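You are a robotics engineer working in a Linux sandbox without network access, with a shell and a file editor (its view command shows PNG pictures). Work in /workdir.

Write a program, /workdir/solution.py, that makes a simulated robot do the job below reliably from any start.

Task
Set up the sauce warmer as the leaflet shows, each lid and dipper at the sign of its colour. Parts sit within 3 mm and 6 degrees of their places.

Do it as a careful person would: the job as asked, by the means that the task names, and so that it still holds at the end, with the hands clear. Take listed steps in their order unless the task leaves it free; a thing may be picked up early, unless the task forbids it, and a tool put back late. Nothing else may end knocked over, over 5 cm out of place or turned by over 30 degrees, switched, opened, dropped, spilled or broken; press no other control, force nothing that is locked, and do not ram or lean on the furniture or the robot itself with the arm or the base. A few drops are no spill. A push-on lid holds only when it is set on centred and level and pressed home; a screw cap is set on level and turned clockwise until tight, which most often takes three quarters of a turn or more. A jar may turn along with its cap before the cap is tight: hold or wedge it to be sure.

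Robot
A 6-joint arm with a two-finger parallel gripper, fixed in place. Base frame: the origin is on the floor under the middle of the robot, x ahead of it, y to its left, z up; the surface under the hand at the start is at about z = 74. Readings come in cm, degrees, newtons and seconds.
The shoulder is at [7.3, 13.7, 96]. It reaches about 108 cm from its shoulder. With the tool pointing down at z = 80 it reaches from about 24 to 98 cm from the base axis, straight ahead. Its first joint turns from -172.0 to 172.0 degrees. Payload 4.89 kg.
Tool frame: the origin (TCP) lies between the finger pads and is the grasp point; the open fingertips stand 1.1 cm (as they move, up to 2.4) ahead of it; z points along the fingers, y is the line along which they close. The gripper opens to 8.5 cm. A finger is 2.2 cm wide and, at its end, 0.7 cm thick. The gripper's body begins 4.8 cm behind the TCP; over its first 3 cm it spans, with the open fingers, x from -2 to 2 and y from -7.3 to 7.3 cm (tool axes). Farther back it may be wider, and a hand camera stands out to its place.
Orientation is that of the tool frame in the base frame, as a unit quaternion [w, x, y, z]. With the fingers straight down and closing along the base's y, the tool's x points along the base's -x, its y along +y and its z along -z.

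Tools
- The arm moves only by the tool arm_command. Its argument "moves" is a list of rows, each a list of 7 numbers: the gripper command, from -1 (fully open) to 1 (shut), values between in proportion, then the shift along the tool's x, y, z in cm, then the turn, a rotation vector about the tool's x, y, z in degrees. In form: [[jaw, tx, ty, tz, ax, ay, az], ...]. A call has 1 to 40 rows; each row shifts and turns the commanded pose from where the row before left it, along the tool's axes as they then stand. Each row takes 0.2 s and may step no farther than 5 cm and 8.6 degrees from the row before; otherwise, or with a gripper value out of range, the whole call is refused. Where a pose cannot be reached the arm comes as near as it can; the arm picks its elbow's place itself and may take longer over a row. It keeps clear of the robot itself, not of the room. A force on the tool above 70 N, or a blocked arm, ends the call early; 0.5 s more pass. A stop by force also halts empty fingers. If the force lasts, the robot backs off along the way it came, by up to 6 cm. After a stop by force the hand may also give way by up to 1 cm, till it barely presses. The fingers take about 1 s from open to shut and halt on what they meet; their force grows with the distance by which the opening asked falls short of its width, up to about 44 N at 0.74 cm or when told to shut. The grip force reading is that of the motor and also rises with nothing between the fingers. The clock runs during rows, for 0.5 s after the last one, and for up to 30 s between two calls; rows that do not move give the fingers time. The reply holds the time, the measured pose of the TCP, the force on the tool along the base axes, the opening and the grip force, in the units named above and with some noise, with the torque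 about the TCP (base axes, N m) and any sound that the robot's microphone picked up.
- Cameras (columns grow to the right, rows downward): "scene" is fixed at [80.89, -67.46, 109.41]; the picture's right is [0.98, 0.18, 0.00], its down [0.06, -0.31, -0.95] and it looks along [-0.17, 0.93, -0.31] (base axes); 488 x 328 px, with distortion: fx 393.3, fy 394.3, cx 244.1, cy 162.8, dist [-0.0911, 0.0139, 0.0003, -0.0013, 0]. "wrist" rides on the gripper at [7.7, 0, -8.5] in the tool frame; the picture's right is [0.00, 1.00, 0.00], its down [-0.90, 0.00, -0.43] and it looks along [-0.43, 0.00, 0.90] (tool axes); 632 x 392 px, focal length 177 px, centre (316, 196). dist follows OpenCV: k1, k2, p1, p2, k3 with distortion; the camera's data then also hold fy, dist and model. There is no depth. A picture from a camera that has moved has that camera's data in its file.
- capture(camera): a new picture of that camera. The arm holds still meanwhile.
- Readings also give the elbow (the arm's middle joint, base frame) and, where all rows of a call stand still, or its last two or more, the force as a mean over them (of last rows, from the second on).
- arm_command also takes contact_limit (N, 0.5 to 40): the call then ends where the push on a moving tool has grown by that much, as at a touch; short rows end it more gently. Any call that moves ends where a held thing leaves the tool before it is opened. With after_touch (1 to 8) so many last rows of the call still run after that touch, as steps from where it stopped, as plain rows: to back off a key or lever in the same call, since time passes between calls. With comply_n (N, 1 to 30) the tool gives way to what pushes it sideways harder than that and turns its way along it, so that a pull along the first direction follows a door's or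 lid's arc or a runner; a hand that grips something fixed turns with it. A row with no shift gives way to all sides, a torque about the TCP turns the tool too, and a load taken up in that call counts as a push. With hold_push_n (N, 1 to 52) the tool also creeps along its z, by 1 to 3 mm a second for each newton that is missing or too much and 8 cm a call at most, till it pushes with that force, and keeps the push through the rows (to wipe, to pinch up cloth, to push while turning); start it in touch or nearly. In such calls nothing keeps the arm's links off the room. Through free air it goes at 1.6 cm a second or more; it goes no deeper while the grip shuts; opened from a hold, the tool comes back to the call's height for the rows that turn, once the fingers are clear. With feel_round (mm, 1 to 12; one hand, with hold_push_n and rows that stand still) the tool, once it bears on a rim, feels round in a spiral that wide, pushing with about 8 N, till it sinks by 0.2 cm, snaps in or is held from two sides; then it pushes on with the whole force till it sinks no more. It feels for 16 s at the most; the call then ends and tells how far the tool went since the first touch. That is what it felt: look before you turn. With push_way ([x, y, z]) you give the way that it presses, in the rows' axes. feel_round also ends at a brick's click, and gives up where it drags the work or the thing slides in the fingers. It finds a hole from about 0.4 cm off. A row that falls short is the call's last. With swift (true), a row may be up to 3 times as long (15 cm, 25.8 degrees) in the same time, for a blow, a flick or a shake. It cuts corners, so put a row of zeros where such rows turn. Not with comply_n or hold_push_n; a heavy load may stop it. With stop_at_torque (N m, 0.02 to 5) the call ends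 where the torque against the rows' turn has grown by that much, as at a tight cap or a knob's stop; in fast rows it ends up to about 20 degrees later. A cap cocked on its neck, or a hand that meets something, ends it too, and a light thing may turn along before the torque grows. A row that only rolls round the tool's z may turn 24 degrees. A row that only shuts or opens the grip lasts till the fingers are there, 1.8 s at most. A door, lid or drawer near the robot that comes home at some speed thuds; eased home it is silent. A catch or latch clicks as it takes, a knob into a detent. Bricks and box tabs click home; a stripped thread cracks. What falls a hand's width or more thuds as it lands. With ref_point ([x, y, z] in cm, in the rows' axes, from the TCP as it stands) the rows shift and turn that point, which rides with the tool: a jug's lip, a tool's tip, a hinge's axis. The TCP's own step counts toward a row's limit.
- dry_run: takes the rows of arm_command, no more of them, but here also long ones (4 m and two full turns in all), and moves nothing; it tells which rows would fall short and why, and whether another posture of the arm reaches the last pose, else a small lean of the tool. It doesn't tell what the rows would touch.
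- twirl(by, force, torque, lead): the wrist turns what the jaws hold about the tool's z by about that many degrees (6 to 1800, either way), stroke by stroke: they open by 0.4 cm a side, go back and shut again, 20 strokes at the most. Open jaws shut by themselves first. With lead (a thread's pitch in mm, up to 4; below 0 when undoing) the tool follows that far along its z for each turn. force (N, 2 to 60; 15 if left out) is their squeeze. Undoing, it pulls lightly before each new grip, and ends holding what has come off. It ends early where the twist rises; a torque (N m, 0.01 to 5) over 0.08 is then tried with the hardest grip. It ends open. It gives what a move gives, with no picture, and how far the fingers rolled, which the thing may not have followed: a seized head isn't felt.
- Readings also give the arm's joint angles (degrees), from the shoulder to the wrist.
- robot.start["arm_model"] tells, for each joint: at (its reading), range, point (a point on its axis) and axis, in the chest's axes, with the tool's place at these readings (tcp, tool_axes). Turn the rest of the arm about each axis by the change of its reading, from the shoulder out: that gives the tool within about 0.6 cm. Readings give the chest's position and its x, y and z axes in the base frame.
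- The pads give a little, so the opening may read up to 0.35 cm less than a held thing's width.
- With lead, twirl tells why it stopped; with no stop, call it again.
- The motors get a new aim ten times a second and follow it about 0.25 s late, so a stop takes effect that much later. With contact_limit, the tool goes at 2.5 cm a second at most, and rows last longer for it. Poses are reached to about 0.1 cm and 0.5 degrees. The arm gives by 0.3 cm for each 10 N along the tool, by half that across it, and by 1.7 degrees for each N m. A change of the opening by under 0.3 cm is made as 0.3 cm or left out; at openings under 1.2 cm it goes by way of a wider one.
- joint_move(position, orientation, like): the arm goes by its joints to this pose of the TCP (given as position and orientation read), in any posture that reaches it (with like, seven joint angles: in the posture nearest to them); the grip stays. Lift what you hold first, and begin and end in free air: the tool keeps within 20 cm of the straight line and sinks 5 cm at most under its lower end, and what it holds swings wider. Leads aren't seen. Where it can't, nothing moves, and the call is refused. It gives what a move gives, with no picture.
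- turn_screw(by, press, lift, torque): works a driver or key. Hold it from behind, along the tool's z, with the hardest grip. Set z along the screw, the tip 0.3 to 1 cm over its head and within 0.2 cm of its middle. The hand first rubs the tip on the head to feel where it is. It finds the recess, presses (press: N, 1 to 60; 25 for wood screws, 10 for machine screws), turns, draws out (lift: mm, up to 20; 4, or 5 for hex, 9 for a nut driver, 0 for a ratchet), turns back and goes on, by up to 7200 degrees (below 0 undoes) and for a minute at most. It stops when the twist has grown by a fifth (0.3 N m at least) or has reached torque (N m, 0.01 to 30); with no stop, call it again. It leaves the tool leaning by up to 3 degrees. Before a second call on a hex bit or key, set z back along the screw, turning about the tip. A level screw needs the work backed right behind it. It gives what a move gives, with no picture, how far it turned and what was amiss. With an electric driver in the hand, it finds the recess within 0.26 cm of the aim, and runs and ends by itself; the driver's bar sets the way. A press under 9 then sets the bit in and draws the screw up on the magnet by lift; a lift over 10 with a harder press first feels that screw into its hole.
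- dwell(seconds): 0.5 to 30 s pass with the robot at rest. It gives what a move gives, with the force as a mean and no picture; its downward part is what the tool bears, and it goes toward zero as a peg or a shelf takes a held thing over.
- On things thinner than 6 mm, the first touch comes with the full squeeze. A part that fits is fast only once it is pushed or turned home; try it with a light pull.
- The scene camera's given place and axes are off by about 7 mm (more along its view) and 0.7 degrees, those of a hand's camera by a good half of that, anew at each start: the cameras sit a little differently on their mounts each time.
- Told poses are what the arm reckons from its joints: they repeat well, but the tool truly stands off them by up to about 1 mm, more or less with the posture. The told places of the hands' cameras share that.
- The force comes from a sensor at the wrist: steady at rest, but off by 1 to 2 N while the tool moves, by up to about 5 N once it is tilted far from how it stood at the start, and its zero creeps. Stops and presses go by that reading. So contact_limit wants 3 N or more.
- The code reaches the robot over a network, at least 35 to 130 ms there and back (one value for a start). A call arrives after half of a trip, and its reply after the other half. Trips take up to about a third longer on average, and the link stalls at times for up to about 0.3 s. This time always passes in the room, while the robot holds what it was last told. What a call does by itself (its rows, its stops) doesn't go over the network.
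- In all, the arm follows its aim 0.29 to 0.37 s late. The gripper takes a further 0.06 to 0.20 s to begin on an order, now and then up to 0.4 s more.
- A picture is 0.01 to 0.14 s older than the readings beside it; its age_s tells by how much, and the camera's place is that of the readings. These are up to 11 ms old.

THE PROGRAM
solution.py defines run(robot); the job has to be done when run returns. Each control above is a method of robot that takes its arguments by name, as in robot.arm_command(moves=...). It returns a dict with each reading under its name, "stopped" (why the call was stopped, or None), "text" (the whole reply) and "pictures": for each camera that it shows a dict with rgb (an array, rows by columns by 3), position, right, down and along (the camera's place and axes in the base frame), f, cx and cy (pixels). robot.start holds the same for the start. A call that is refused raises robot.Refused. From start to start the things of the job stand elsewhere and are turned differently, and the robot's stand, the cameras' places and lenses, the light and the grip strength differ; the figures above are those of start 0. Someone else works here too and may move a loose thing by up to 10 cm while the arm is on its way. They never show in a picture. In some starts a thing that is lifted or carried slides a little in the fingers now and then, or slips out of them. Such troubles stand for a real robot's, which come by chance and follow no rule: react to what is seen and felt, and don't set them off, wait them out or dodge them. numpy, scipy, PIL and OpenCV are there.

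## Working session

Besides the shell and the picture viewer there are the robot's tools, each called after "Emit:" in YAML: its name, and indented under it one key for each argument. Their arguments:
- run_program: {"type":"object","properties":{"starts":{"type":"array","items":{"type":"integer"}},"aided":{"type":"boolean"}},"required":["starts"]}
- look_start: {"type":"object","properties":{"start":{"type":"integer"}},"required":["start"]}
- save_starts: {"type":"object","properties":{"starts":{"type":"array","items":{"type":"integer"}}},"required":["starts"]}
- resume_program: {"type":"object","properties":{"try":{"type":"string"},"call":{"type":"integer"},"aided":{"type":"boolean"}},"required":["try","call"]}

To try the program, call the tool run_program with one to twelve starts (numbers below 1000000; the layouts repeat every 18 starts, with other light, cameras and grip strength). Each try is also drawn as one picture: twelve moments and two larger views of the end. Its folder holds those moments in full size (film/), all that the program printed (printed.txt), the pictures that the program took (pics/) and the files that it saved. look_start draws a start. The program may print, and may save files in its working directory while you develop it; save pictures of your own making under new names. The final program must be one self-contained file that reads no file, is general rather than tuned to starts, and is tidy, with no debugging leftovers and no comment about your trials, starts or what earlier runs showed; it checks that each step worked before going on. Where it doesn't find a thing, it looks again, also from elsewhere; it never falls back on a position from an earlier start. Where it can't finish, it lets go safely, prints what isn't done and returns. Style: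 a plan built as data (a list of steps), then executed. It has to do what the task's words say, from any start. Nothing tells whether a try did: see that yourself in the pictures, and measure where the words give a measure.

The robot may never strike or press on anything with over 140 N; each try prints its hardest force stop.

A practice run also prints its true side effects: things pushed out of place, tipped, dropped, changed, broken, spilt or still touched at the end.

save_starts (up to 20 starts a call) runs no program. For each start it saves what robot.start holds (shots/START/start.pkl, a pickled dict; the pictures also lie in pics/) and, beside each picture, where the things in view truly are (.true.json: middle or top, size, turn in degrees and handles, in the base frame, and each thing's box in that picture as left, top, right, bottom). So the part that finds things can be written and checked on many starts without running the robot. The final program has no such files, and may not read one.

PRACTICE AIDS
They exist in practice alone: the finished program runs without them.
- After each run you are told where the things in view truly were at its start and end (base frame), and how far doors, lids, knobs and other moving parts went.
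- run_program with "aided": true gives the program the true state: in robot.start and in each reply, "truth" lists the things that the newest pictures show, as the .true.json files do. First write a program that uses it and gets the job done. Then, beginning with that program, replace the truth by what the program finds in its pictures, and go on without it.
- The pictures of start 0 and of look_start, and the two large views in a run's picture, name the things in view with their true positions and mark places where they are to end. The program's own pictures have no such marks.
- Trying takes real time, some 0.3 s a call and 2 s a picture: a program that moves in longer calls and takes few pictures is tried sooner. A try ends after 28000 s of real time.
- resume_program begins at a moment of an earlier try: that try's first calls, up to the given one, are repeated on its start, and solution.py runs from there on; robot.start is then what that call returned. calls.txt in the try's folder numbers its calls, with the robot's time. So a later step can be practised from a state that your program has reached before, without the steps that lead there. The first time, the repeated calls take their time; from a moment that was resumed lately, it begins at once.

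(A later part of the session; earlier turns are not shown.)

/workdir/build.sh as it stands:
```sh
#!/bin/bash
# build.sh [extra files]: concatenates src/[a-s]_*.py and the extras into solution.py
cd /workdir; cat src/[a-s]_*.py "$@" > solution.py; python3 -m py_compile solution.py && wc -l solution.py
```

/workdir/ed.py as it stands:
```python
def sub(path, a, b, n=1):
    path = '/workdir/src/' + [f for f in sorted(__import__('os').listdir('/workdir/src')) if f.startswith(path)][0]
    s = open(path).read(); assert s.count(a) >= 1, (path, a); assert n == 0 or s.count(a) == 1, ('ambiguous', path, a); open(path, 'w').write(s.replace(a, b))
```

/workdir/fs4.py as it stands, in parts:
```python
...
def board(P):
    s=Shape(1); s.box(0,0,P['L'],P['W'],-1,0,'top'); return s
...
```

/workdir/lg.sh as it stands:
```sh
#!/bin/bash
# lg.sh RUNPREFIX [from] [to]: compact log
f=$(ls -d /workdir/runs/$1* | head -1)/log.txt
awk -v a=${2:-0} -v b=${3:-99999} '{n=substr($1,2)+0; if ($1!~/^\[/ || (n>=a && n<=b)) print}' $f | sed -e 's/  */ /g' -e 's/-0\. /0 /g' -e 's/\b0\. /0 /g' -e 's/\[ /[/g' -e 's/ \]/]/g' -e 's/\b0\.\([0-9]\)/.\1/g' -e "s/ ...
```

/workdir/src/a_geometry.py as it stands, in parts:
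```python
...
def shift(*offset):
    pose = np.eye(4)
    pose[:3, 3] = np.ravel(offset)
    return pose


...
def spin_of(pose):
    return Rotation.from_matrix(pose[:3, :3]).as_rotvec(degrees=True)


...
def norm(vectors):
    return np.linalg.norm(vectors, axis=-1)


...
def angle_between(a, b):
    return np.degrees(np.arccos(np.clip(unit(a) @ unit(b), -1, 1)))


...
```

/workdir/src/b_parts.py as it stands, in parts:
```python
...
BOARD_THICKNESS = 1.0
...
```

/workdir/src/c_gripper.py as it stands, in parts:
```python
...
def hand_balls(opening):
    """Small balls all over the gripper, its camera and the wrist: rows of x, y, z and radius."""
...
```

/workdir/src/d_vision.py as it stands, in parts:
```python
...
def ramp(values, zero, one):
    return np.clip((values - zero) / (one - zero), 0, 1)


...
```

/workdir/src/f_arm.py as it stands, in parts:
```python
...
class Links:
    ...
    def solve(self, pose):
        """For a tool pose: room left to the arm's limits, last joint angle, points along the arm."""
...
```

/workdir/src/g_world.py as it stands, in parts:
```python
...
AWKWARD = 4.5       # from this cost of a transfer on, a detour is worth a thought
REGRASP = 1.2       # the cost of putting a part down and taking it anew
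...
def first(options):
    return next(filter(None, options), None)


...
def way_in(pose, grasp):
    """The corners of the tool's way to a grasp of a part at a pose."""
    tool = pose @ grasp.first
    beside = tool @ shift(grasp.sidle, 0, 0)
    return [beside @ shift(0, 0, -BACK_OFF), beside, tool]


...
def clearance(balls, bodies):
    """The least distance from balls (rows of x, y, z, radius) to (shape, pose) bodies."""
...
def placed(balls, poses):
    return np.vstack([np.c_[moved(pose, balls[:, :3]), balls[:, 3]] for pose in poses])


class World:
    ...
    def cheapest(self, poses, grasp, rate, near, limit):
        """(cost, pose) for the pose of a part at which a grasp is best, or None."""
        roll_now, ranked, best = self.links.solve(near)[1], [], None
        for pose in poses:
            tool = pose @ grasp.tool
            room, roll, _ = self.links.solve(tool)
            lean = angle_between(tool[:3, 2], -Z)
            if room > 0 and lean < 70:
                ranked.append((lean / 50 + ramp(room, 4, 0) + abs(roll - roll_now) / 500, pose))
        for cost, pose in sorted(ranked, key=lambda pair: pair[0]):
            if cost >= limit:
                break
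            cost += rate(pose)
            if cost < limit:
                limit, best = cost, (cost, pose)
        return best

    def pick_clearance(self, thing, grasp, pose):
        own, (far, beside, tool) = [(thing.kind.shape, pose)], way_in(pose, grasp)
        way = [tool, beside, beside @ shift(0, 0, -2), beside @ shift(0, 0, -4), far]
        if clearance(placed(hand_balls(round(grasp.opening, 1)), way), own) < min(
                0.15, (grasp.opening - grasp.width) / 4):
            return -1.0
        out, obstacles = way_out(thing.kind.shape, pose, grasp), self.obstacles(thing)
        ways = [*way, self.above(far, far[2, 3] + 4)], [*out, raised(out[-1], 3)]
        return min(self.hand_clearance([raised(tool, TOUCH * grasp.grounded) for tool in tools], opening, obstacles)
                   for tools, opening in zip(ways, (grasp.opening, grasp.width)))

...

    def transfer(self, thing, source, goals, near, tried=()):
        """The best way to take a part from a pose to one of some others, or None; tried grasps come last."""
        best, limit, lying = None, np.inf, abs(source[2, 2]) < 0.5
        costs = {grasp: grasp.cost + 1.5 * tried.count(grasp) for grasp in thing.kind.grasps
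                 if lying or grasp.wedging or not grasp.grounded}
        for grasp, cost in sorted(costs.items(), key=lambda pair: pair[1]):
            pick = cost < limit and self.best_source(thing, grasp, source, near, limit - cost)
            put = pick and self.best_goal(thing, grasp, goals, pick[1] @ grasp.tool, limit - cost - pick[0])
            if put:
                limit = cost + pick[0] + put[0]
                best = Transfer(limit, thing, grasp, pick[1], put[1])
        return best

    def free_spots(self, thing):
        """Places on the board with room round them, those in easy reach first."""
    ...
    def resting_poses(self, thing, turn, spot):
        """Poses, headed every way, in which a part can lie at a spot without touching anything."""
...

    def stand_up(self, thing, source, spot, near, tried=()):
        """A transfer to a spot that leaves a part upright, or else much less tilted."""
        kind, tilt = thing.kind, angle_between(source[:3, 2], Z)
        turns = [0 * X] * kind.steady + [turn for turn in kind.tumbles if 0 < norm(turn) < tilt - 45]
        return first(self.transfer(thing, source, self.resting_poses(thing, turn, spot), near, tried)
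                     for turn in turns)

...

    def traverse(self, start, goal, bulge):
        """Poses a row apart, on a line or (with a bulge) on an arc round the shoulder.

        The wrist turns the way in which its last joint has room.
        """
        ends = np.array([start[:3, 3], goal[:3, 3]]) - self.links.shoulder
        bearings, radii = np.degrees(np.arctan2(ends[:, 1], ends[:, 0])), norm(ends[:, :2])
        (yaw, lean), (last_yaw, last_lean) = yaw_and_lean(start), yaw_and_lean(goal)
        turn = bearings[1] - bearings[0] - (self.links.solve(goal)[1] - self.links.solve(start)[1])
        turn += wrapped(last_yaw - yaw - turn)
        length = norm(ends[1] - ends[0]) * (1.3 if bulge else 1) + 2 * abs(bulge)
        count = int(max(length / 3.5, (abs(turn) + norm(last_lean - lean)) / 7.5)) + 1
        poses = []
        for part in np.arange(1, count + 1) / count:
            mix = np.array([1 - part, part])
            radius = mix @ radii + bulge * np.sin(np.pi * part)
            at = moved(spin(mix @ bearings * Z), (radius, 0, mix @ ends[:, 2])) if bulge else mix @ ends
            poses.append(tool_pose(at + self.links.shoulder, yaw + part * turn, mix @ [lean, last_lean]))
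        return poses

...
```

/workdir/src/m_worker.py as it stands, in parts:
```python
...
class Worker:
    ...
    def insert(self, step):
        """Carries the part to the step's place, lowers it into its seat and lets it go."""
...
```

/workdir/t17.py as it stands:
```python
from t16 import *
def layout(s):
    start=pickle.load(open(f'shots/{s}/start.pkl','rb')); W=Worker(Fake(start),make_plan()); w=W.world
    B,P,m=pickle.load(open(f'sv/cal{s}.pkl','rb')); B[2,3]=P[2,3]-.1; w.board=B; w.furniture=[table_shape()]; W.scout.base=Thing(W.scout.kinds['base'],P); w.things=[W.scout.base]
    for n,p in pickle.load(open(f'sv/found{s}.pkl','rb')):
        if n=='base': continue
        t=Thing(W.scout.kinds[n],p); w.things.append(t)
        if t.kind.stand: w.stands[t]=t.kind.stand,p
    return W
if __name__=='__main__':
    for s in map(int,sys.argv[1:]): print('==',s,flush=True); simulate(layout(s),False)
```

```bash
cd /workdir; cat > /tmp/e.py <<'EOF'
import sys; sys.path.insert(0,'/workdir')
from ed import sub
s=open('/workdir/src/g_world.py').read()
a=s.index("    def stand_up(self"); b=s.index("    def traverse(self")
s=s[:a]+'''    def stand_up(self, thing, source, spot, near, limit, tried=()):
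        """A transfer to a spot that leaves a part upright, or else much less tilted."""
        kind, tilt = thing.kind, angle_between(source[:3, 2], Z)
        turns = [0 * X] * kind.steady + [turn for turn in kind.tumbles if 0 < norm(turn) < tilt - 45]
        return first(self.transfer(thing, source, self.resting_poses(thing, turn, spot), near, limit, tried)
                     for turn in turns)

    def next_move(self, things, goals, near, tried):
        """The transfer of one of some parts to a goal or, if that is awkward, to a free spot; or None.

        There the part is stood up or, if it lies, only turned round to suit the grasp after that.
        A way by several moves costs what the worst of them does.
        """
        best, limit = None, np.inf
        for thing in things:
            if transfer := self.transfer(thing, thing.pose, goals, near, limit, tried):
                best, limit = transfer, transfer.cost
        stops = [(thing, spot) for thing in things if limit > AWKWARD for spot in self.free_spots(thing)]
        for thing, spot in stops:
            if transfer := self.stand_up(thing, thing.pose, spot, near, limit - REGRASP, tried):
                then = self.transfer(thing, transfer.goal, goals, near)
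                cost = max(transfer.cost, then.cost if then else 2 * AWKWARD) + REGRASP
                best, limit = (transfer, cost) if cost < limit else (best, limit)
        for thing, spot in stops:
            for rest in self.resting_poses(thing, spin_of(thing.pose), spot) if thing.pose[2, 2] < 0.5 else []:
                most = limit - 2 * REGRASP
                then = self.transfer(thing, rest, goals, near, most) or self.stand_up(thing, rest, spot, near, most)
                if transfer := then and self.transfer(thing, thing.pose, [then.source], near, most, tried):
                    best, limit = transfer, max(transfer.cost, then.cost) + 2 * REGRASP
        return best

'''+s[b:]
open('/workdir/src/g_world.py','w').write(s)
sub('g_', "def transfer(self, thing, source, goals, near, tried=()):", "def transfer(self, thing, source, goals, near, limit=np.inf, tried=()):")
sub('g_', "best, limit, lying = None, np.inf, abs(source[2, 2]) < 0.5", "best, lying = None, abs(source[2, 2]) < 0.5")
sub('g_', '''            pick = cost < limit and self.best_source''', '''            pick = goals and cost < limit and self.best_source''')
sub('g_', '''        own, (far, beside, tool) = [(thing.kind.shape, pose)], way_in(pose, grasp)
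        way = [tool, beside, beside @ shift(0, 0, -2), beside @ shift(0, 0, -4), far]
        if clearance(placed(hand_balls(round(grasp.opening, 1)), way), own) < min(
                0.15, (grasp.opening - grasp.width) / 4):
            return -1.0
''', '''        own, (far, beside, tool) = [(thing.kind.shape, pose)], way_in(pose, grasp)
        way = [tool, beside, beside @ shift(0, 0, -2), beside @ shift(0, 0, -4), far]
        balls = hand_balls(round(grasp.opening, 1))
        if (placed(balls, [tool])[:, 2].min() + grasp.grounded < self.board[2, 3] - BOARD_THICKNESS
                or clearance(placed(balls, way), own) < min(0.15, (grasp.opening - grasp.width) / 4)):
            return -1.0
''')
sub('g_', '''            room, roll, _ = self.links.solve(tool)
            lean = angle_between(tool[:3, 2], -Z)
            if room > 0 and lean < 70:
                ranked.append((lean / 50 + ramp(room, 4, 0) + abs(roll - roll_now) / 500, pose))
''', '''            lean = angle_between(tool[:3, 2], -Z)
            room, roll, _ = self.links.solve(tool) if lean < 70 else (0, 0, 0)
            if room > 0:
                ranked.append((lean / 50 + ramp(room, 4, 0) + abs(roll - roll_now) / 500, pose))
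''')
EOF
python3 /tmp/e.py
(OMP_NUM_THREADS=1 python3 t17.py 0 1 17 > /tmp/a.txt 2>&1 &  OMP_NUM_THREADS=1 python3 t17.py 3 9 14 10 > /tmp/b.txt 2>&1; wait); cat /tmp/a.txt /tmp/b.txt
```

```text
== 0
yellow dipper* cost 2.3 w3.6 lean 3/3 clr 1.4/1.2 hid 0.00 cam [-7. -4.] route 21 25 h 11/21 34.1s 0.4s
yellow dipper* cost 5.0 w3.6 lean 48/40 clr 0.6/0.8 hid 0.00 cam [-11.  -2.] route 11 19 h 3/4 29.8s 0.2s
== 1
right candle*  cost 4.6 w4.38 lean 32/48 clr 0.9/0.8 hid 0.00 cam [-0.  1.] route 17 12 h 4/6 14.9s 0.2s
yellow dipper* cost 5.2 w3.6 lean 26/62 clr 1.0/0.6 hid 0.00 cam [4. 1.] route 41 31 h 10/24 36.7s 0.4s
== 17
yellow dipper* cost 2.4 w3.6 lean 5/5 clr 1.4/1.4 hid 0.00 cam [ 8. -1.] route 16 24 h 9/16 71.8s 0.4s
yellow dipper* cost 4.5 w3.6 lean 60/40 clr 0.8/0.8 hid 0.00 cam [ 8. -9.] route 14 23 h 3/4 46.2s 0.1s
== 3
yellow dipper* cost 3.9 w3.6 lean 5/5 clr 0.6/1.2 hid 0.00 cam [ 2. -7.] route 28 39 h 14/28 90.4s 0.7s
yellow dipper* cost 5.1 w3.6 lean 47/40 clr 0.5/0.8 hid 0.00 cam [ 0. -0.] route 11 17 h 3/4 74.2s 0.1s
== 9
yellow dipper* cost 4.4 w3.6 lean 9/9 clr 0.9/0.9 hid 0.00 cam [ 4. -7.] route 30 33 h 6/14 79.1s 0.4s
yellow dipper* cost 6.0 w3.6 lean 28/62 clr 0.6/0.6 hid 0.00 cam [-2.  3.] route 9 18 h 4/4 66.4s 0.1s
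== 14
green lid      cost 5.4 w2.2 lean 49/48 clr 1.1/0.9 hid 0.08 cam [ 0. 12.] route 34 22 h 16/17 1.8s 0.3s
== 10
right candle*  cost 4.3 w4.38 lean 29/48 clr 1.1/0.8 hid 0.00 cam [-0.  1.] route 19 11 h 3/5 12.0s 0.1s
```

```bash
cd /workdir; rm -f resume.txt; ./build.sh src/x_debug.py; cp -r src src_bak_031
```

```text
2009 solution.py
```

Emit:
run_program:
  starts: [4,0]
  aided: true

```text
start 4: the program ran to its end; ended at 1370 s after 650 calls; force stops 0; side effects: none; picture: runs/031_start4/film.png
truly, at the start (base frame, cm): warmer base middle [59.9, 23.3, 77.0], turned -44.0 degrees; warming candle middle [57.6, -6.4, 76.1], turned 130.0 degrees; sauce pot middle [19.6, 37.5, 77.6], turned -44.0 degrees; yellow knob lid middle [83.2, -8.4, 76.6], turned -44.0 degrees; yellow dipper middle [85.6, 11.4, 82.0], turned -133.0 degrees; yellow dhal sign middle [67.5, -10.6, 77.2], turned -44.0 degrees; warming candle middle [36.4, 19.8, 76.1], turned -24.0 degrees; sauce pot middle [27.6, 45.7, 77.6], turned -44.0 degrees; green dipper middle [75.8, -4.4, 82.0], turned -165.0 degrees; green chutney sign middle [71.3, -6.6, 77.2], turned -44.0 degrees; warming candle middle [46.9, 18.1, 76.1], turned -141.0 degrees; sauce pot middle [36.9, 56.9, 77.6], turned 76.0 degrees; red knob lid middle [78.1, -22.4, 76.4], turned 149.0 degrees; red dipper middle [79.4, 4.1, 82.0], turned -65.0 degrees; red sambal sign middle [61.0, -4.3, 77.2], turned -44.0 degrees; end panel middle [68.9, 2.7, 79.6], turned -44.0 degrees
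truly, at the end (base frame, cm): warmer base middle [59.9, 23.3, 77.0], turned -44.0 degrees; warming candle middle [59.3, 22.6, 77.9], turned 159.0 degrees; sauce pot middle [59.4, 22.7, 83.0], turned -80.0 degrees; yellow knob lid middle [52.9, 29.0, 86.6], turned -14.0 degrees; yellow dipper middle [58.1, 34.3, 83.8], turned -44.0 degrees; yellow dhal sign middle [48.0, 24.0, 79.0], turned -45.0 degrees; warming candle middle [52.7, 28.9, 77.9], turned -24.0 degrees; sauce pot middle [52.9, 29.0, 83.0], turned -65.0 degrees; green knob lid middle [59.5, 22.8, 86.6], turned 71.0 degrees; green dipper middle [64.5, 28.1, 83.8], turned -45.0 degrees; green chutney sign middle [56.5, 20.0, 78.2], turned 126.0 degrees; warming candle middle [65.6, 16.3, 77.9], turned -110.0 degrees; sauce pot middle [65.9, 16.4, 83.0], turned 44.0 degrees; red knob lid middle [65.9, 16.4, 86.6], turned 179.0 degrees; red dipper middle [71.0, 21.7, 83.8], turned -44.0 degrees; red sambal sign middle [61.0, -4.3, 77.2], turned -44.0 degrees
green sign: there is no clear route
green sign: there is no clear route
green sign: not where it was: green sign
green sign: no grasp is clear
green sign: no grasp is clear
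green sign: no grasp is clear
green sign: no grasp is clear
not done: green sign, red sign

start 0: the program ran to its end; ended at 1291 s after 551 calls; force stops 0; side effects: none; picture: runs/031_start0/film.png
truly, at the start (base frame, cm): warmer base middle [50.9, 28.7, 77.0], turned 133.0 degrees; warming candle middle [40.5, 18.7, 76.1], turned -144.0 degrees; sauce pot middle [11.4, 48.7, 77.4], turned -52.0 degrees; yellow knob lid middle [82.7, -7.3, 76.3], turned -119.0 degrees; yellow dipper middle [92.0, 22.6, 75.9], turned -57.0 degrees; yellow dhal sign middle [62.8, -4.5, 77.2], turned -45.0 degrees; warming candle middle [56.8, -7.0, 75.7], turned -17.0 degrees; sauce pot middle [23.3, 52.1, 77.6], turned -45.0 degrees; green knob lid middle [91.2, 1.4, 76.3], turned 138.0 degrees; green dipper middle [70.9, 1.8, 82.0], turned -121.0 degrees; green chutney sign middle [66.7, -0.5, 77.2], turned -45.0 degrees; warming candle middle [42.3, 7.5, 75.7], turned 159.0 degrees; sauce pot middle [28.1, 61.9, 77.6], turned -147.0 degrees; red knob lid middle [72.8, -17.4, 76.3], turned 79.0 degrees; red dipper middle [77.2, 8.2, 82.0], turned 53.0 degrees; red sambal sign middle [56.4, 1.9, 77.2], turned -45.0 degrees
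truly, at the end (base frame, cm): warmer base middle [50.9, 28.7, 77.0], turned 133.0 degrees; warming candle middle [57.7, 22.8, 77.9], turned -146.0 degrees; sauce pot middle [45.4, 36.0, 83.0], turned -94.0 degrees; yellow knob lid middle [57.7, 22.7, 86.6], turned -92.0 degrees; yellow dipper middle [52.2, 17.5, 83.8], turned 133.0 degrees; yellow dhal sign middle [62.8, 27.3, 79.0], turned 133.0 degrees; warming candle middle [51.6, 29.4, 77.9], turned 36.0 degrees; sauce pot middle [57.7, 22.8, 83.0], turned -66.0 degrees; green knob lid middle [51.6, 29.4, 86.6], turned 71.0 degrees; green dipper middle [46.1, 24.3, 83.8], turned 133.0 degrees; green chutney sign middle [57.8, 35.7, 76.8], turned -47.0 degrees; warming candle middle [45.5, 35.9, 77.9], turned -159.0 degrees; sauce pot middle [51.6, 29.4, 83.0], turned 178.0 degrees; red knob lid middle [45.4, 35.9, 86.6], turned 137.0 degrees; red dipper middle [40.0, 30.7, 83.8], turned 133.0 degrees; red sambal sign middle [56.4, 1.9, 77.2], turned -45.0 degrees
green sign: no grasp is clear
green sign: no grasp is clear
green sign: no grasp is clear
green sign: no grasp is clear
green sign: no grasp is clear
green sign: no grasp is clear
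green sign: no grasp is clear
```

```bash
cd /workdir; ./lg.sh 031_start4 | grep -v " hold " | cut -c1-200
```

```text
[51] board [55.32 18.68 75.06] -44.3 mount [.15 -.07 -.51] [-.15 .12 -.5] base [59.88 23.32 75.16] [-.19 -.03 0]
[51] left candle: pick at [-14.3 -12.4 1.3] tilt 1 cost 1.1 w4.38 lean 1/0 clr 1.6/.9 hid .0
[65] home True [-.06 -.03 .11] stopped
[68] SITS candle True [.05 -.03 .02] [-.2 0 0] | true [0 -.01 -.19] tilt 0 inbase [-9.07 -1.01 2.9]
[68] middle candle: pick at [19.1 -16.4 1.2] tilt 1 cost 1.3 w4.38 lean 1/0 clr 1.7/.9 hid .0
[76] SLID w4.36 e0.72 c1.0 s0.6 [-.08 .02 -.03] [-.1 -2.5 0]
[86] home False [.07 .02 .45] stopped
[92] home True [.03 -.02 .06] stopped
[92] home True [.03 -.02 .06] stopped
[95] SITS candle True [-.06 -.02 -.01] [0 -.1 0] | true [.02 .1 -.12] tilt 0 inbase [.06 -.92 2.9]
[95] right candle: pick at [-5.6 -6.3 1.3] tilt 1 cost 1.2 w4.38 lean 1/0 clr 1.3/.9 hid .0
[113] home True [.01 -.04 .11] stopped
[116] SITS candle True [-.04 .02 -.01] [-.2 .1 0] | true [-.02 .04 -.14] tilt 0 inbase [8.97 -1.02 2.9]
[116] left panel: pick at [20.8 -2. 4.7] tilt 0 cost .2 w0.5 lean 0/0 clr 3.0/3.0 hid .0
[133] home True [.03 -.06 .18] stopped
[136] SITS panel True [0 .02 0] [-.1 .1 -1.] 
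[136] right panel: pick at [20.8 10.8 4.7] tilt 0 cost .1 w0.5 lean 0/0 clr 1.3/3.0 hid .0
[147] refit base True e0.80 c1.0 s0.5 [-.09 0 .02] [0 .5 .2]
[152] home True [.06 .01 .13] stopped
[155] SITS panel True [0 -.02 .01] [.1 -.1 -1.3] 
[155] top plate: pick at [-25.5 0 1.9] tilt 0 cost 3.0 w1.45 lean 43/43 clr .7/3.0 hid .3
[164] SLID w1.36 e0.85 c1.0 s0.2 [-.05 -.01 .37] [-.1 -.1 -.2]
[167] SLID w1.40 e0.88 c1.0 s0.2 [.02 .05 .07] [.1 .2 .3]
[167] refit panel True e0.00 c1.0 s0.0 [0 0 -0.] [0 0 -0.]
[169] SLID w1.40 e0.89 c1.0 s0.2 [.01 .02 0] [0 0 -0.]
[169] refit panel True e0.00 c1.0 s0.0 [0 0 -0.] [0 0 -0.]
[171] home True [-.11 .02 -.04] stopped
[174] refit plate True e0.82 c1.0 s0.3 [.07 .05 -.07] [.3 0 -.1]
[174] SITS plate True [.07 .04 -.07] [.3 0 -.1] 
[174] left pot: pick at [-38.8 0 2.7] tilt 0 cost .0 w8.3 lean 0/0 clr 1.9/2.0 hid .0
[188] home True [-.02 .01 .89] no stop
[191] SITS pot True [-.05 .1 .02] [-.1 -.5 0] | true [.01 0 -.12] tilt 0 inbase [-9.07 -1.01 8.]
[191] middle pot: pick at [-38.7 -11.5 2.7] tilt 0 cost .0 w8.3 lean 0/0 clr 3.0/2.4 hid .0
[208] home True [.07 .03 .85] no stop
[211] refit pot True e0.73 c1.0 s0.5 [-.12 -.02 0] [0 0 0.]
[211] SITS pot True [-.11 .05 0] [0 0 0.] | true [.1 .06 -.14] tilt 0 inbase [.13 -.99 8.]
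[211] right pot: pick at [-39.9 14.5 2.7] tilt 0 cost .1 w8.3 lean 0/0 clr 3.0/2.0 hid .0
[222] refit plate True e0.77 c1.0 s0.2 [-.07 -.08 .01] [-.2 -.4 -.3]
[225] home True [.08 .04 .87] no stop
[228] SITS pot True [-.06 -.08 .02] [.4 -.2 0] | true [.03 0 -.15] tilt 0 inbase [9.03 -1.01 8.]
[228] yellow lid: pick at [38.8 0 1.6] tilt 1 cost .8 w2.2 lean 1/0 clr 1.8/1.3 hid .2
[243] home True [.05 -.05 -.12] stopped
[246] SITS yellow lid True [0 -.02 -.03] [.2 0 0] | true [-.02 -.02 -.21] tilt 0 inbase [-9.07 -1.01 11.6]
[246] green lid: pick at [34.5 15.5 1.6] tilt 1 cost .7 w2.2 lean 1/0 clr 1.2/.9 hid .3
[257] refit pot True e0.69 c1.0 s0.1 [-.01 -.11 0] [.1 0 0]
[260] home True [.1 -.03 -.15] stopped
[263] refit green lid True e0.66 c1.0 s0.5 [-.11 -.06 -.04] [0 .7 0]
[263] SITS green lid True [-.11 -.06 -.04] [0 .7 0] | true [.1 .01 -.2] tilt 0 inbase [.13 -.99 11.6]
[263] red lid: pick at [44.9 -13.5 1.5] tilt 17 cost 1.1 w2.2 lean 17/0 clr 1.5/.8 hid .3
[267] refit red lid True e0.76 c1.0 s0.5 [-.07 -.1 .01] [-.2 -.1 -.1]
[271] SLID w2.20 e0.68 c1.0 s0.4 [-.1 -.01 .21] [.2 -.4 0]
[276] refit pot True e0.52 c1.0 s0.1 [.09 -.08 0] [.1 .2 0]
[279] home True [-.05 .03 -.21] no stop
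[282] refit red lid True e0.77 c1.0 s0.5 [-.06 -.08 -.04] [.1 -.2 0]
[282] SITS red lid True [0 -.2 -.04] [.1 -.2 0] | true [-.02 .04 -.23] tilt 0 inbase [9.04 -.94 11.6]
[282] yellow dipper: pick at [26.7 15.8 7.] tilt 0 cost .2 w1.2 lean 0/0 clr 3.0/3.0 hid .0
[290] SLID w1.20 e0.67 c1.0 s0.3 [-.29 .04 .12] [-.1 -1.5 0]
[296] home True [.04 .01 -.23] stopped
[299] refit yellow dipper True e0.65 c1.0 s0.4 [.06 .02 0] [-.2 -.7 .8]
[299] SITS yellow dipper True [.06 .02 0] [-.2 -.7 .8] | true [-.03 .06 -.18] tilt 0 inbase [-8.97 6.61 8.8]
[299] green dipper: pick at [30.7 -2.2 6.9] tilt 0 cost .4 w1.2 lean 0/0 clr 3.0/3.0 hid .0
[303] refit green dipper True e0.69 c1.0 s0.4 [.08 .03 0] [-.1 -.4 .4]
[307] SLID w1.20 e0.63 c1.0 s0.4 [-.14 .06 0] [-.2 .9 0]
[314] home True [-.03 -.02 -.23] stopped
[317] SITS green dipper True [.01 .05 0] [0 -.6 1.2] | true [-.05 .07 -.17] tilt 0 inbase [-.06 6.65 8.8]
[317] red dipper: pick at [27.6 6.3 7.] tilt 1 cost .0 w1.2 lean 1/0 clr 3.0/3.0 hid .0
[335] home True [.04 -.02 -.1] stopped
[338] refit red dipper True e0.66 c1.0 s0.4 [.09 .01 -.01] [.2 -.8 .7]
[338] SITS red dipper True [.09 .01 -.01] [.2 -.8 .7] | true [.01 .02 -.17] tilt 0 inbase [9.08 6.59 8.8]
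[338] yellow sign: pick at [29. -12.5 2.3] tilt 2 cost 2.2 w5.2 lean 13/12 clr 1.3/.9 hid .0
[352] home False [.02 -.03 .95] stopped
[358] home False [-.04 -.02 1.1] stopped
[359] CMD {'hold_push_n': 8, 'feel_round': 3} None | ['the tool went since the first touch: [-.04, .04, -.13]']
[360] SLID w5.20 e0.71 c1.0 s0.3 [.42 -.01 -.06] [.2 9.3 -.2]
[360] home True [.01 -.28 -.12] no stop
[363] SITS yellow sign True [.05 .04 0] [0 .1 -1.4] | true [.08 .04 -.17] tilt 0 inbase [-9. -7.82 4.]
[363] green sign: pick at [29.1 -7. 2.2] tilt 3 cost 2.2 w5.2 lean 12/12 clr 1.3/.8 hid .0
[371] SLID w5.24 e0.75 c1.0 s0.4 [-.2 -.03 .1] [.3 -1. -.3]
[377] home False [0 .13 .82] stopped
[383] home False [0 .11 .78] stopped
[384] CMD {'hold_push_n': 8, 'feel_round': 3} stopped in row 3: it sank and bears again, or is held from two sides| ['the tool went since the first touch: [.16, .05, -.14
[385] SLID w5.20 e0.65 c1.0 s0.2 [-.67 0 .34] [0 -3.6 0]
[385] home False [.11 .98 -.39] stopped
[387] SLID w5.20 e0.83 c1.0 s0.4 [.67 -.01 -.15] [.2 8.4 -.3]
[394] home False [.08 -.05 .88] stopped
[395] CMD {'hold_push_n': 8, 'feel_round': 3} stopped in row 3: it sank and bears again, or is held from two sides| ['the tool went since the first touch: [.23, .31, -1.2
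[396] SLID w5.20 e0.29 c0.9 s0.3 [.7 .01 .72] [0 -2.4 0]
[396] home False [.05 .11 -1.25] stopped
[398] SLID w5.20 e0.36 c1.0 s0.5 [.32 0 .07] [0 2. 0.]
[400] SLID w5.20 e0.42 c1.0 s0.5 [-.09 0 .25] [0 2.9 .1]
[402] home True [-.09 -.03 -.41] no stop
[403] home True [-.09 .01 -.4] no stop
[406] refit green sign False e0.21 c1.0 s0.4 [0 0 0.] [0 0 -0.]
[406] SITS green sign False [0 0 0.] [0 0 -0.] | true [.12 -.03 .46] tilt 14 inbase [.12 -7.85 4.6]
[418] search green sign 3 ['e0.66 c1.0 s0.4'] 1s
[427] examine green sign True e0.72 c1.0 s1.3 [-.03 .02 .09] [3.1 -2.4 .4] | true [.15 -.05 .64] tilt 14 inbase [.12 -7.85 4.6]
[427] found again green sign [0 -1.3 4.1] -> [0 -1.3 3.9] tilt 12
[427] green sign: pick at [0 -1.3 3.9] tilt 12 cost 4.3 w5.2 lean 16/12 clr .5/.8 hid .0
[431] refit green sign True e0.47 c0.9 s0.4 [-.07 .07 0] [0 .1 -.3]
[435] SLID w5.28 e0.30 c1.0 s0.5 [1.05 0 .08] [0 7.4 0]
[438] SLID w5.28 e0.32 c1.0 s0.5 [.93 0 -.29] [0 8.3 0]
[444] SLID w5.24 e0.22 c1.0 s0.3 [-.17 0 .13] [-.1 -.6 .1]
[444] home True [-.03 .19 -.42] no stop
[447] refit green sign False e0.13 c0.4 s0.4 [0 0 0.] [0 0 0.]
[447] SITS green sign False [0 0 0.] [0 0 0.] | true [.01 .26 -.92] tilt 90 inbase [-.01 -7.57 3.2]
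[459] search green sign 3 ['e0.49 c1.0 s0.8', 'e0.40 c1.0 s2.0'] 1s
[459] search green sign 30 ['e0.80 c1.0 s2.1', 'e0.59 c1.0 s2.3'] 17s
[468] examine green sign True e0.80 c1.0 s1.9 [0 .03 -.01] [-.8 179.4 3.5] | true [.06 .01 -.19] tilt 90 inbase [-.01 -7.57 3.2]
[468] found again green sign [0 -1.3 4.1] -> [0 -1.1 3.3] tilt 89
[468] green sign: pick at [0 -1.1 3.3] tilt 89 cost 5.6 w5.2 lean 54/35 clr .9/1.7 hid .0
[477] SLID w5.20 e0.76 c1.0 s0.2 [-.97 0 -.23] [-.2 -1.5 .3]
[480] refit base True e0.64 c0.6 s0.1 [.03 -.01 .01] [-.1 0 .2]
[482] SLID w5.20 e0.43 c1.0 s0.4 [-.41 0 -.36] [.1 1.9 -.1]
[482] refit base True e0.68 c0.5 s0.1 [0 .01 0] [.1 .2 0]
[487] SLID w5.20 e0.59 c1.0 s0.2 [-.16 0 -.13] [.1 -2.8 -.1]
[487] home True [.02 -.2 -.27] no stop
[490] refit green sign False e0.38 c0.0 s0.3 [0 0 0.] [0 0 -0.]
[490] SITS green sign False [0 0 0.] [0 0 -0.] | true [-.13 3.1 -.93] tilt 123 inbase [-.14 -4.74 3.2]
[502] search green sign 3 [] 0s
[502] search green sign 30 ['e0.40 c1.0 s2.1', 'e0.36 c1.0 s2.5'] 17s
[511] examine green sign True e0.36 c0.2 s1.7 [.02 .04 .15] [.8 -176.3 -9.5] | true [.46 2.37 -1.17] tilt 123 inbase [-.14 -4.74 3.2]
[511] found again green sign [.1 -1.3 4.1] -> [-.5 -.6 4.3] tilt 42
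[511] green sign: pick at [-.5 -.6 4.3] tilt 42 cost 5.9 w5.2 lean 62/24 clr .4/.8 hid .0
[513] DRY would fall short: row 21, 22 (row 21: the arm would meet the robot's body; short by 1.0 cm and 1.0 d
[514] DRY would fall short: row 23, 24 (row 23: the arm would meet the robot's body; short by 1.3 cm and 1.0 d
[515] DRY would fall short: row 21, 22, 23, 24, 25, 26, 27, 28 (row 21: the arm would meet the robot's body; s
[516] DRY would fall short: row 25 (row 25: the arm would meet the robot's body; short by 3.4 cm and 2.0 degre
[517] DRY would fall short: row 22, 23, 24, 25, 26, 27, 28, 29 (row 22: the arm would meet the robot's body; s
[518] DRY would fall short: row 28, 29, 30, 31, 32, 33 (row 28: the arm would meet the robot's body; short by 
[519] DRY would fall short: row 28, 29, 30, 31, 32, 33 (row 28: the arm would meet the robot's body; short by 
[520] DRY would fall short: row 28, 29, 30, 31, 32, 33 (row 28: the arm would meet the robot's body; short by 
[520] TROUBLE there is no clear route [-.3 -2.3 16.3]
[520] green sign: pick at [-.5 -.6 4.3] tilt 42 cost 5.9 w5.2 lean 62/24 clr .4/.8 hid .0
[522] DRY would fall short: row 21, 22 (row 21: the arm would meet the robot's body; short by 1.0 cm and 1.0 d
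[523] DRY would fall short: row 23, 24 (row 23: the arm would meet the robot's body; short by 1.3 cm and 1.0 d
[524] DRY would fall short: row 21, 22, 23, 24, 25, 26, 27, 28 (row 21: the arm would meet the robot's body; s
[525] DRY would fall short: row 25 (row 25: the arm would meet the robot's body; short by 3.4 cm and 2.0 degre
[526] DRY would fall short: row 22, 23, 24, 25, 26, 27, 28, 29 (row 22: the arm would meet the robot's body; s
[527] DRY would fall short: row 28, 29, 30, 31, 32, 33 (row 28: the arm would meet the robot's body; short by 
[528] DRY would fall short: row 28, 29, 30, 31, 32, 33 (row 28: the arm would meet the robot's body; short by 
[529] DRY would fall short: row 28, 29, 30, 31, 32, 33 (row 28: the arm would meet the robot's body; short by 
[529] TROUBLE there is no clear route [-.3 -2.3 16.3]
[529] green sign: pick at [-.5 -.6 4.3] tilt 42 cost 4.9 w5.2 lean 52/12 clr .5/2.5 hid .0
[534] refit green sign False e0.22 c0.0 s0.5 [0 0 0.] [0 0 -0.]
[534] TROUBLE not where it was: green sign [-3. -6.7 9.6]
[546] search green sign 3 [] 0s
[546] search green sign 30 ['e0.40 c1.0 s2.1', 'e0.37 c1.0 s1.7'] 16s
[555] examine green sign False e0.33 c1.0 s2.0 [-.08 -.21 -.06] [2.7 .2 -3.2] | true [.1 2.94 -.09] tilt 123
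[564] examine green sign False e0.32 c0.7 s1.7 [-.06 -.17 -.13] [2.6 178.4 -6.1] | true [-.1 1.72 -1.32] tilt 123
[576] search green sign 3 [] 1s
[576] search green sign 30 ['e0.80 c1.0 s3.4', 'e0.56 c1.0 s4.8'] 40s
[585] examine green sign True e0.79 c1.0 s1.2 [-.01 .01 0] [.7 .2 -.4] | true [.07 .04 -.15] tilt 123
[585] found again green sign [-.5 -.6 4.3] -> [-.1 1.7 3.3] tilt 122
[585] TROUBLE no grasp is clear [-1.6 -3.6 13.9]
[597] search green sign 3 [] 0s
[606] examine green sign True e0.78 c1.0 s1.2 [.05 .03 .03] [1.6 -.3 .4] | true [.04 .03 -.12] tilt 123
[606] found again green sign [-.1 1.7 3.3] -> [-.1 1.7 3.3] tilt 123
[606] TROUBLE no grasp is clear [-1.6 -3.5 13.9]
[618] search green sign 3 [] 0s
[627] examine green sign True e0.78 c1.0 s1.2 [.01 -.05 .03] [-1.8 -.9 .5] | true [.07 .03 -.15] tilt 123
[627] found again green sign [-.1 1.7 3.3] -> [-.1 1.7 3.3] tilt 122
[627] TROUBLE no grasp is clear [-1.6 -3.5 14.]
[639] search green sign 3 [] 0s
[648] examine green sign True e0.80 c1.0 s1.2 [.04 .02 .01] [.2 -.4 .5] | true [.07 .04 -.17] tilt 123
[648] found again green sign [-.1 1.7 3.3] -> [-.1 1.7 3.3] tilt 122
[650] END 1667s real, cpu 357s, clock 1369.9
```

```bash
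cd /workdir; ./lg.sh 031_start0 | grep -v " hold " | cut -c1-200 | tail -75
```

```text
[243] SLID w2.16 e0.75 c1.0 s0.4 [-.12 .02 -.12] [0 -1.9 0]
[243] home True [-.03 0 -.13] no stop
[246] SITS yellow lid True [-.1 0 -.03] [.1 -.6 0] | true [-.12 .12 -.26] tilt 0 inbase [-9.02 -.93 11.6]
[246] green lid: pick at [45.1 11.6 1.3] tilt 14 cost 1.4 w2.2 lean 4/12 clr 1.2/.9 hid .2
[262] home True [0 -.05 -.02] stopped
[265] refit green lid True e0.57 c1.0 s0.6 [-.14 -.01 -.03] [.1 -.5 0]
[265] SITS green lid True [-.14 -.01 -.03] [.1 -.5 0] | true [-.01 .19 -.23] tilt 0 inbase [.04 -.99 11.6]
[265] red lid: pick at [45.1 -14.7 1.3] tilt 14 cost .9 w2.2 lean 14/0 clr 1.3/.9 hid .3
[273] SLID w2.16 e0.58 c1.0 s0.4 [-.15 -.05 .16] [.2 -1.3 0]
[276] SLID w2.16 e0.69 c0.6 s0.4 [.15 .03 .44] [-.2 .9 0]
[276] refit pot True e0.61 c1.0 s0.1 [.08 -.09 0] [.1 .1 0]
[279] home True [-.04 .04 -.16] stopped
[282] SITS red lid True [0 -.06 -.02] [-.1 0 0] | true [-.06 .2 -.25] tilt 0 inbase [9.02 -.86 11.6]
[282] yellow dipper: pick at [30.8 27.2 .9] tilt 88 cost 2.2 w3.6 lean 2/2 clr 1.4/1.3 hid .0
[297] refit yellow dipper True e0.68 c1.0 s0.5 [.13 .12 .05] [-2.1 .3 .5]
[297] yellow dipper: pick at [-36. -10.1 2.1] tilt 91 cost 3.6 w3.6 lean 51/40 clr 1.1/.8 hid .0
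[301] refit yellow dipper True e0.52 c0.7 s0.5 [.03 0 -.02] [.4 -.1 0]
[305] SLID w3.61 e0.59 c0.7 s0.3 [.01 0 .33] [0 1.4 -.1]
[308] SLID w3.61 e0.48 c1.0 s0.3 [.34 .02 -.06] [-.1 .3 -.2]
[312] refit yellow dipper True e0.77 c1.0 s0.4 [-.1 .03 -.1] [.3 .1 -.3]
[312] yellow dipper: pick at [-35.9 10.1 6.8] tilt 0 cost .1 w1.6 lean 0/0 clr 3.0/3.0 hid .0
[320] SLID w1.60 e0.71 c1.0 s0.3 [-.21 -.03 -.01] [0 -.4 -.1]
[327] home True [-.03 -.14 -.36] no stop
[330] refit yellow dipper True e0.71 c1.0 s0.3 [-.03 .05 -.01] [-1.3 0 0]
[330] SITS yellow dipper True [-.03 .05 -.01] [-1.3 0 0] | true [-.05 .19 -.24] tilt 0 inbase [-9.08 6.68 8.8]
[330] green dipper: pick at [30.4 -2.3 7.1] tilt 1 cost .3 w1.2 lean 1/0 clr 3.0/3.0 hid .0
[344] home True [-.04 -.01 .05] stopped
[347] refit green dipper True e0.66 c1.0 s0.4 [-.03 -.06 0] [0 .7 -1.1]
[347] SITS green dipper True [-.03 -.06 0] [0 .7 -1.1] | true [.05 .13 -.18] tilt 0 inbase [.05 6.51 8.8]
[347] red dipper: pick at [30.4 6.7 7.] tilt 0 cost .2 w1.6 lean 0/0 clr 3.0/3.0 hid .0
[358] SLID w1.60 e0.67 c1.0 s0.3 [-.47 .02 -.06] [0 -1.7 .3]
[362] home True [-.04 -.02 -.08] stopped
[365] SITS red dipper True [-.06 .03 0] [-.1 .3 -1.1] | true [-.07 .23 -.23] tilt 0 inbase [8.88 6.63 8.8]
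[365] yellow sign: pick at [29. -12.5 2.3] tilt 1 cost 2.7 w5.2 lean 12/12 clr 1.3/.8 hid .0
[373] SLID w5.21 e0.85 c1.0 s0.4 [-.18 -.04 .12] [.3 -.7 -.1]
[376] SLID w5.21 e0.84 c1.0 s0.4 [.23 0 -.01] [.1 2.9 -.1]
[376] refit base True e0.78 c1.0 s0.3 [-.02 .12 -.01] [-.1 0 0]
[380] home True [-.12 .06 -.1] stopped
[383] SITS yellow sign True [.05 -.01 -.01] [0 .1 1.4] | true [-.01 .1 -.18] tilt 0 inbase [-9.11 -7.78 4.]
[383] green sign: pick at [28.9 -7. 2.2] tilt 4 cost 2.7 w5.2 lean 13/12 clr 1.3/.8 hid .0
[394] SLID w5.29 e0.42 c1.0 s0.5 [.73 -.01 1.1] [.1 .9 -.1]
[401] home True [.02 .03 -.07] stopped
[404] refit green sign False e0.07 c0.0 s0.4 [0 0 0.] [0 0 0.]
[404] SITS green sign False [0 0 0.] [0 0 0.] | true [.45 -1.94 -2.41] tilt 138 inbase [.44 -9.82 1.8]
[416] search green sign 3 [] 1s
[416] search green sign 30 ['e0.79 c1.0 s1.5', 'e0.56 c1.0 s1.2'] 16s
[425] examine green sign True e0.74 c1.0 s2.0 [0 -.02 -.09] [-1. -179.3 1.1] | true [-.02 .06 -.18] tilt 138 inbase [.44 -9.82 1.8]
[425] found again green sign [-2.4 10.5 4.1] -> [-2.8 12.5 1.9] tilt 138
[425] TROUBLE no grasp is clear [-1.2 14.7 13.6]
[437] search green sign 3 ['e0.58 c1.0 s1.1', 'e0.37 c1.0 s1.0'] 1s
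[446] examine green sign True e0.75 c1.0 s2.0 [.03 .02 .01] [.5 .5 0] | true [-.02 .05 -.2] tilt 138
[446] found again green sign [-2.8 12.5 1.9] -> [-2.8 12.5 1.9] tilt 138
[446] TROUBLE no grasp is clear [-1.2 14.7 13.6]
[458] search green sign 3 ['e0.63 c1.0 s1.1'] 1s
[467] examine green sign True e0.47 c1.0 s1.2 [-.14 .31 -.04] [4.4 -179.1 9.1] | true [.33 -.43 1.77] tilt 138
[467] found again green sign [-2.8 12.5 1.9] -> [-2.4 12. -.1] tilt 83
[467] TROUBLE no grasp is clear [-.4 16.3 10.6]
[479] search green sign 3 ['e0.65 c1.0 s1.0', 'e0.39 c1.0 s1.0'] 1s
[488] examine green sign True e0.51 c1.0 s1.1 [.01 .35 -.03] [-1.1 -179.1 15.] | true [.31 -.46 1.63] tilt 138
[488] found again green sign [-2.4 12. -.1] -> [-2.5 12. .1] tilt 86
[488] TROUBLE no grasp is clear [-.6 16.2 10.8]
[500] search green sign 3 ['e0.54 c1.0 s0.5'] 1s
[509] examine green sign True e0.42 c1.0 s0.7 [.15 .15 -.02] [-6.2 -178.5 4.3] | true [.25 -1.59 2.33] tilt 138
[509] found again green sign [-2.5 12. .1] -> [-2.6 10.9 -.6] tilt 92
[509] TROUBLE no grasp is clear [.2 11.3 16.9]
[521] search green sign 3 ['e0.69 c1.0 s0.9'] 1s
[530] examine green sign True e0.47 c1.0 s1.2 [-.35 .18 -.04] [-3.9 179.6 -5.2] | true [.15 -.4 1.89] tilt 138
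[530] found again green sign [-2.6 10.9 -.6] -> [-2.6 12.1 -.2] tilt 79
[530] TROUBLE no grasp is clear [-.4 16.2 10.6]
[542] search green sign 3 ['e0.54 c1.0 s1.0', 'e0.39 c1.0 s1.0'] 1s
[551] examine green sign True e0.58 c1.0 s0.9 [-.38 .47 .06] [-8.1 177.2 -8.2] | true [.09 -.47 1.7] tilt 138
[551] found again green sign [-2.6 12.1 -.2] -> [-2.7 12. 0] tilt 83
[551] TROUBLE no grasp is clear [.3 12.7 17.3]
[551] too many troubles
[551] END 1703s real, cpu 564s, clock 1290.5
```

```bash
cd /workdir; ./lg.sh 031_start4 338 406 | cut -c1-200; cat show.py; ./lg.sh 031_start0 365 404
```

```text
[338] refit red dipper True e0.66 c1.0 s0.4 [.09 .01 -.01] [.2 -.8 .7]
[338] SITS red dipper True [.09 .01 -.01] [.2 -.8 .7] | true [.01 .02 -.17] tilt 0 inbase [9.08 6.59 8.8]
[338] yellow sign: pick at [29. -12.5 2.3] tilt 2 cost 2.2 w5.2 lean 13/12 clr 1.3/.9 hid .0
[346] hold w5.20 e0.82 c1.0 s0.4 [-.06 -.02 .01] [.2 -1. -.1]
[349] hold w5.20 e0.84 c1.0 s0.4 [0 .01 -.02] [0 .3 -.1]
[351] hold w5.20 e0.82 c1.0 s0.4 [.04 -.01 -.02] [.1 1. 0]
[352] home False [.02 -.03 .95] stopped
[354] hold w5.20 e0.86 c1.0 s0.4 [0 0 -.01] [0 .1 0]
[356] hold w5.20 e0.81 c1.0 s0.4 [.07 .01 -.01] [0 1.1 -.1]
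[358] home False [-.04 -.02 1.1] stopped
[359] CMD {'hold_push_n': 8, 'feel_round': 3} None | ['the tool went since the first touch: [-.04, .04, -.13]']
[360] SLID w5.20 e0.71 c1.0 s0.3 [.42 -.01 -.06] [.2 9.3 -.2]
[360] home True [.01 -.28 -.12] no stop
[363] SITS yellow sign True [.05 .04 0] [0 .1 -1.4] | true [.08 .04 -.17] tilt 0 inbase [-9. -7.82 4.]
[363] green sign: pick at [29.1 -7. 2.2] tilt 3 cost 2.2 w5.2 lean 12/12 clr 1.3/.8 hid .0
[371] SLID w5.24 e0.75 c1.0 s0.4 [-.2 -.03 .1] [.3 -1. -.3]
[374] hold w5.24 e0.70 c1.0 s0.4 [.04 -.02 -.01] [.2 .5 -.2]
[376] hold w5.24 e0.73 c1.0 s0.4 [.05 0 -.01] [.2 .4 -.3]
[377] home False [0 .13 .82] stopped
[379] hold w5.24 e0.69 c1.0 s0.4 [0 -.01 -.01] [.2 0 -.2]
[381] hold w5.24 e0.78 c1.0 s0.4 [.06 -.01 -.01] [.2 .5 -.3]
[383] home False [0 .11 .78] stopped
[384] CMD {'hold_push_n': 8, 'feel_round': 3} stopped in row 3: it sank and bears again, or is held from two sides| ['the tool went since the first touch: [.16, .05, -.14
[385] SLID w5.20 e0.65 c1.0 s0.2 [-.67 0 .34] [0 -3.6 0]
[385] home False [.11 .98 -.39] stopped
[387] SLID w5.20 e0.83 c1.0 s0.4 [.67 -.01 -.15] [.2 8.4 -.3]
[389] hold w5.20 e0.81 c1.0 s0.4 [.15 0 -.04] [.1 2.4 -.1]
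[394] home False [.08 -.05 .88] stopped
[395] CMD {'hold_push_n': 8, 'feel_round': 3} stopped in row 3: it sank and bears again, or is held from two sides| ['the tool went since the first touch: [.23, .31, -1.2
[396] SLID w5.20 e0.29 c0.9 s0.3 [.7 .01 .72] [0 -2.4 0]
[396] home False [.05 .11 -1.25] stopped
[398] SLID w5.20 e0.36 c1.0 s0.5 [.32 0 .07] [0 2. 0.]
[400] SLID w5.20 e0.42 c1.0 s0.5 [-.09 0 .25] [0 2.9 .1]
[402] home True [-.09 -.03 -.41] no stop
[403] hold w5.20 e0.32 c1.0 s0.3 [-.05 0 0] [0 .2 0]
[403] home True [-.09 .01 -.4] no stop
[406] refit green sign False e0.21 c1.0 s0.4 [0 0 0.] [0 0 -0.]
[406] SITS green sign False [0 0 0.] [0 0 -0.] | true [.12 -.03 .46] tilt 14 inbase [.12 -7.85 4.6]
# show.py RUN idx...|tag=.. : overlays of the logged fits
from dev import *
kinds=make_kinds()
def fits(run): return pickle.load(open(glob.glob(f'/workdir/runs/{run}*/fits.pkl')[0],'rb'))
def views(run,F):
    d=glob.glob(f'/workdir/runs/{run}*/')[0]; m=Mount(); m.pose=F['mount']; out=[]
    caps=[int(l.split()[0]) for l in open(d+'calls.txt') if 'capture' in l]; files=sorted(glob.glob(d+'pics/*_wrist.png'),key=lambda f:int(f.split('/')[-1].split('_')[0])); files=[f for f in files if '/000_' not in f]
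    for n,op,tool in F['views']:
        v=View(loadpic(files[caps.index(n)][:-4]),op,m); v.tool=tool; v.n=n; out.append(v)
    return out
def others(F): return [(kinds[n].shape,p) for n,p in F['others']]+[(kinds[n].stand,p) for n,p in F['stands']]
if __name__=='__main__':
    run=sys.argv[1]; A=fits(run); ims=[]
    for a in sys.argv[2:]:
        n,_,kind=a.partition(':')
        for F in [F for F in A if F['views'][-1][0]==int(n) and (kind in F['kind'])][:1]:
            v=views(run,F)[-1]; im=overlay(v,[(kinds[F['kind']].shape,F['pose'])],pad=25,size=(500,400)); cv2.putText(im,f"{n} {F['tag']} {F['kind']}",(3,14),0,.5,(0,255,255),1); ims.append(im)
    grid(ims,min(3,len(ims)))
[365] SITS red dipper True [-.06 .03 0] [-.1 .3 -1.1] | true [-.07 .23 -.23] tilt 0 inbase [8.88 6.63 8.8]
[365] yellow sign: pick at [29. -12.5 2.3] tilt 1 cost 2.7 w5.2 lean 12/12 clr 1.3/.8 hid .0
[373] SLID w5.21 e0.85 c1.0 s0.4 [-.18 -.04 .12] [.3 -.7 -.1]
[376] SLID w5.21 e0.84 c1.0 s0.4 [.23 0 -.01] [.1 2.9 -.1]
[376] refit base True e0.78 c1.0 s0.3 [-.02 .12 -.01] [-.1 0 0]
[378] hold w5.21 e0.81 c1.0 s0.4 [.09 .01 .02] [-.1 .9 .1]
[380] home True [-.12 .06 -.1] stopped
[383] SITS yellow sign True [.05 -.01 -.01] [0 .1 1.4] | true [-.01 .1 -.18] tilt 0 inbase [-9.11 -7.78 4.]
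[383] green sign: pick at [28.9 -7. 2.2] tilt 4 cost 2.7 w5.2 lean 13/12 clr 1.3/.8 hid .0
[391] hold w5.29 e0.64 c1.0 s0.5 [-.1 .04 -.02] [-.4 -.1 .3]
[394] SLID w5.29 e0.42 c1.0 s0.5 [.73 -.01 1.1] [.1 .9 -.1]
[396] hold w5.29 e0.36 c1.0 s0.5 [.06 .01 -.02] [0 1.1 0]
[401] home True [.02 .03 -.07] stopped
[404] refit green sign False e0.07 c0.0 s0.4 [0 0 0.] [0 0 0.]
[404] SITS green sign False [0 0 0.] [0 0 0.] | true [.45 -1.94 -2.41] tilt 138 inbase [.44 -9.82 1.8]
```

```bash
cd /workdir; python3 show.py 031_start4 346:sign 351:sign 356:sign 360:sign 376:sign 385:sign 389:sign 396:sign 400:sign; cp v/a.png v/b.png; python3 show.py 031_start0 373:sign 376:sign 378:sign 391:sign 394:sign 396:sign
```

```text
(no output)
```

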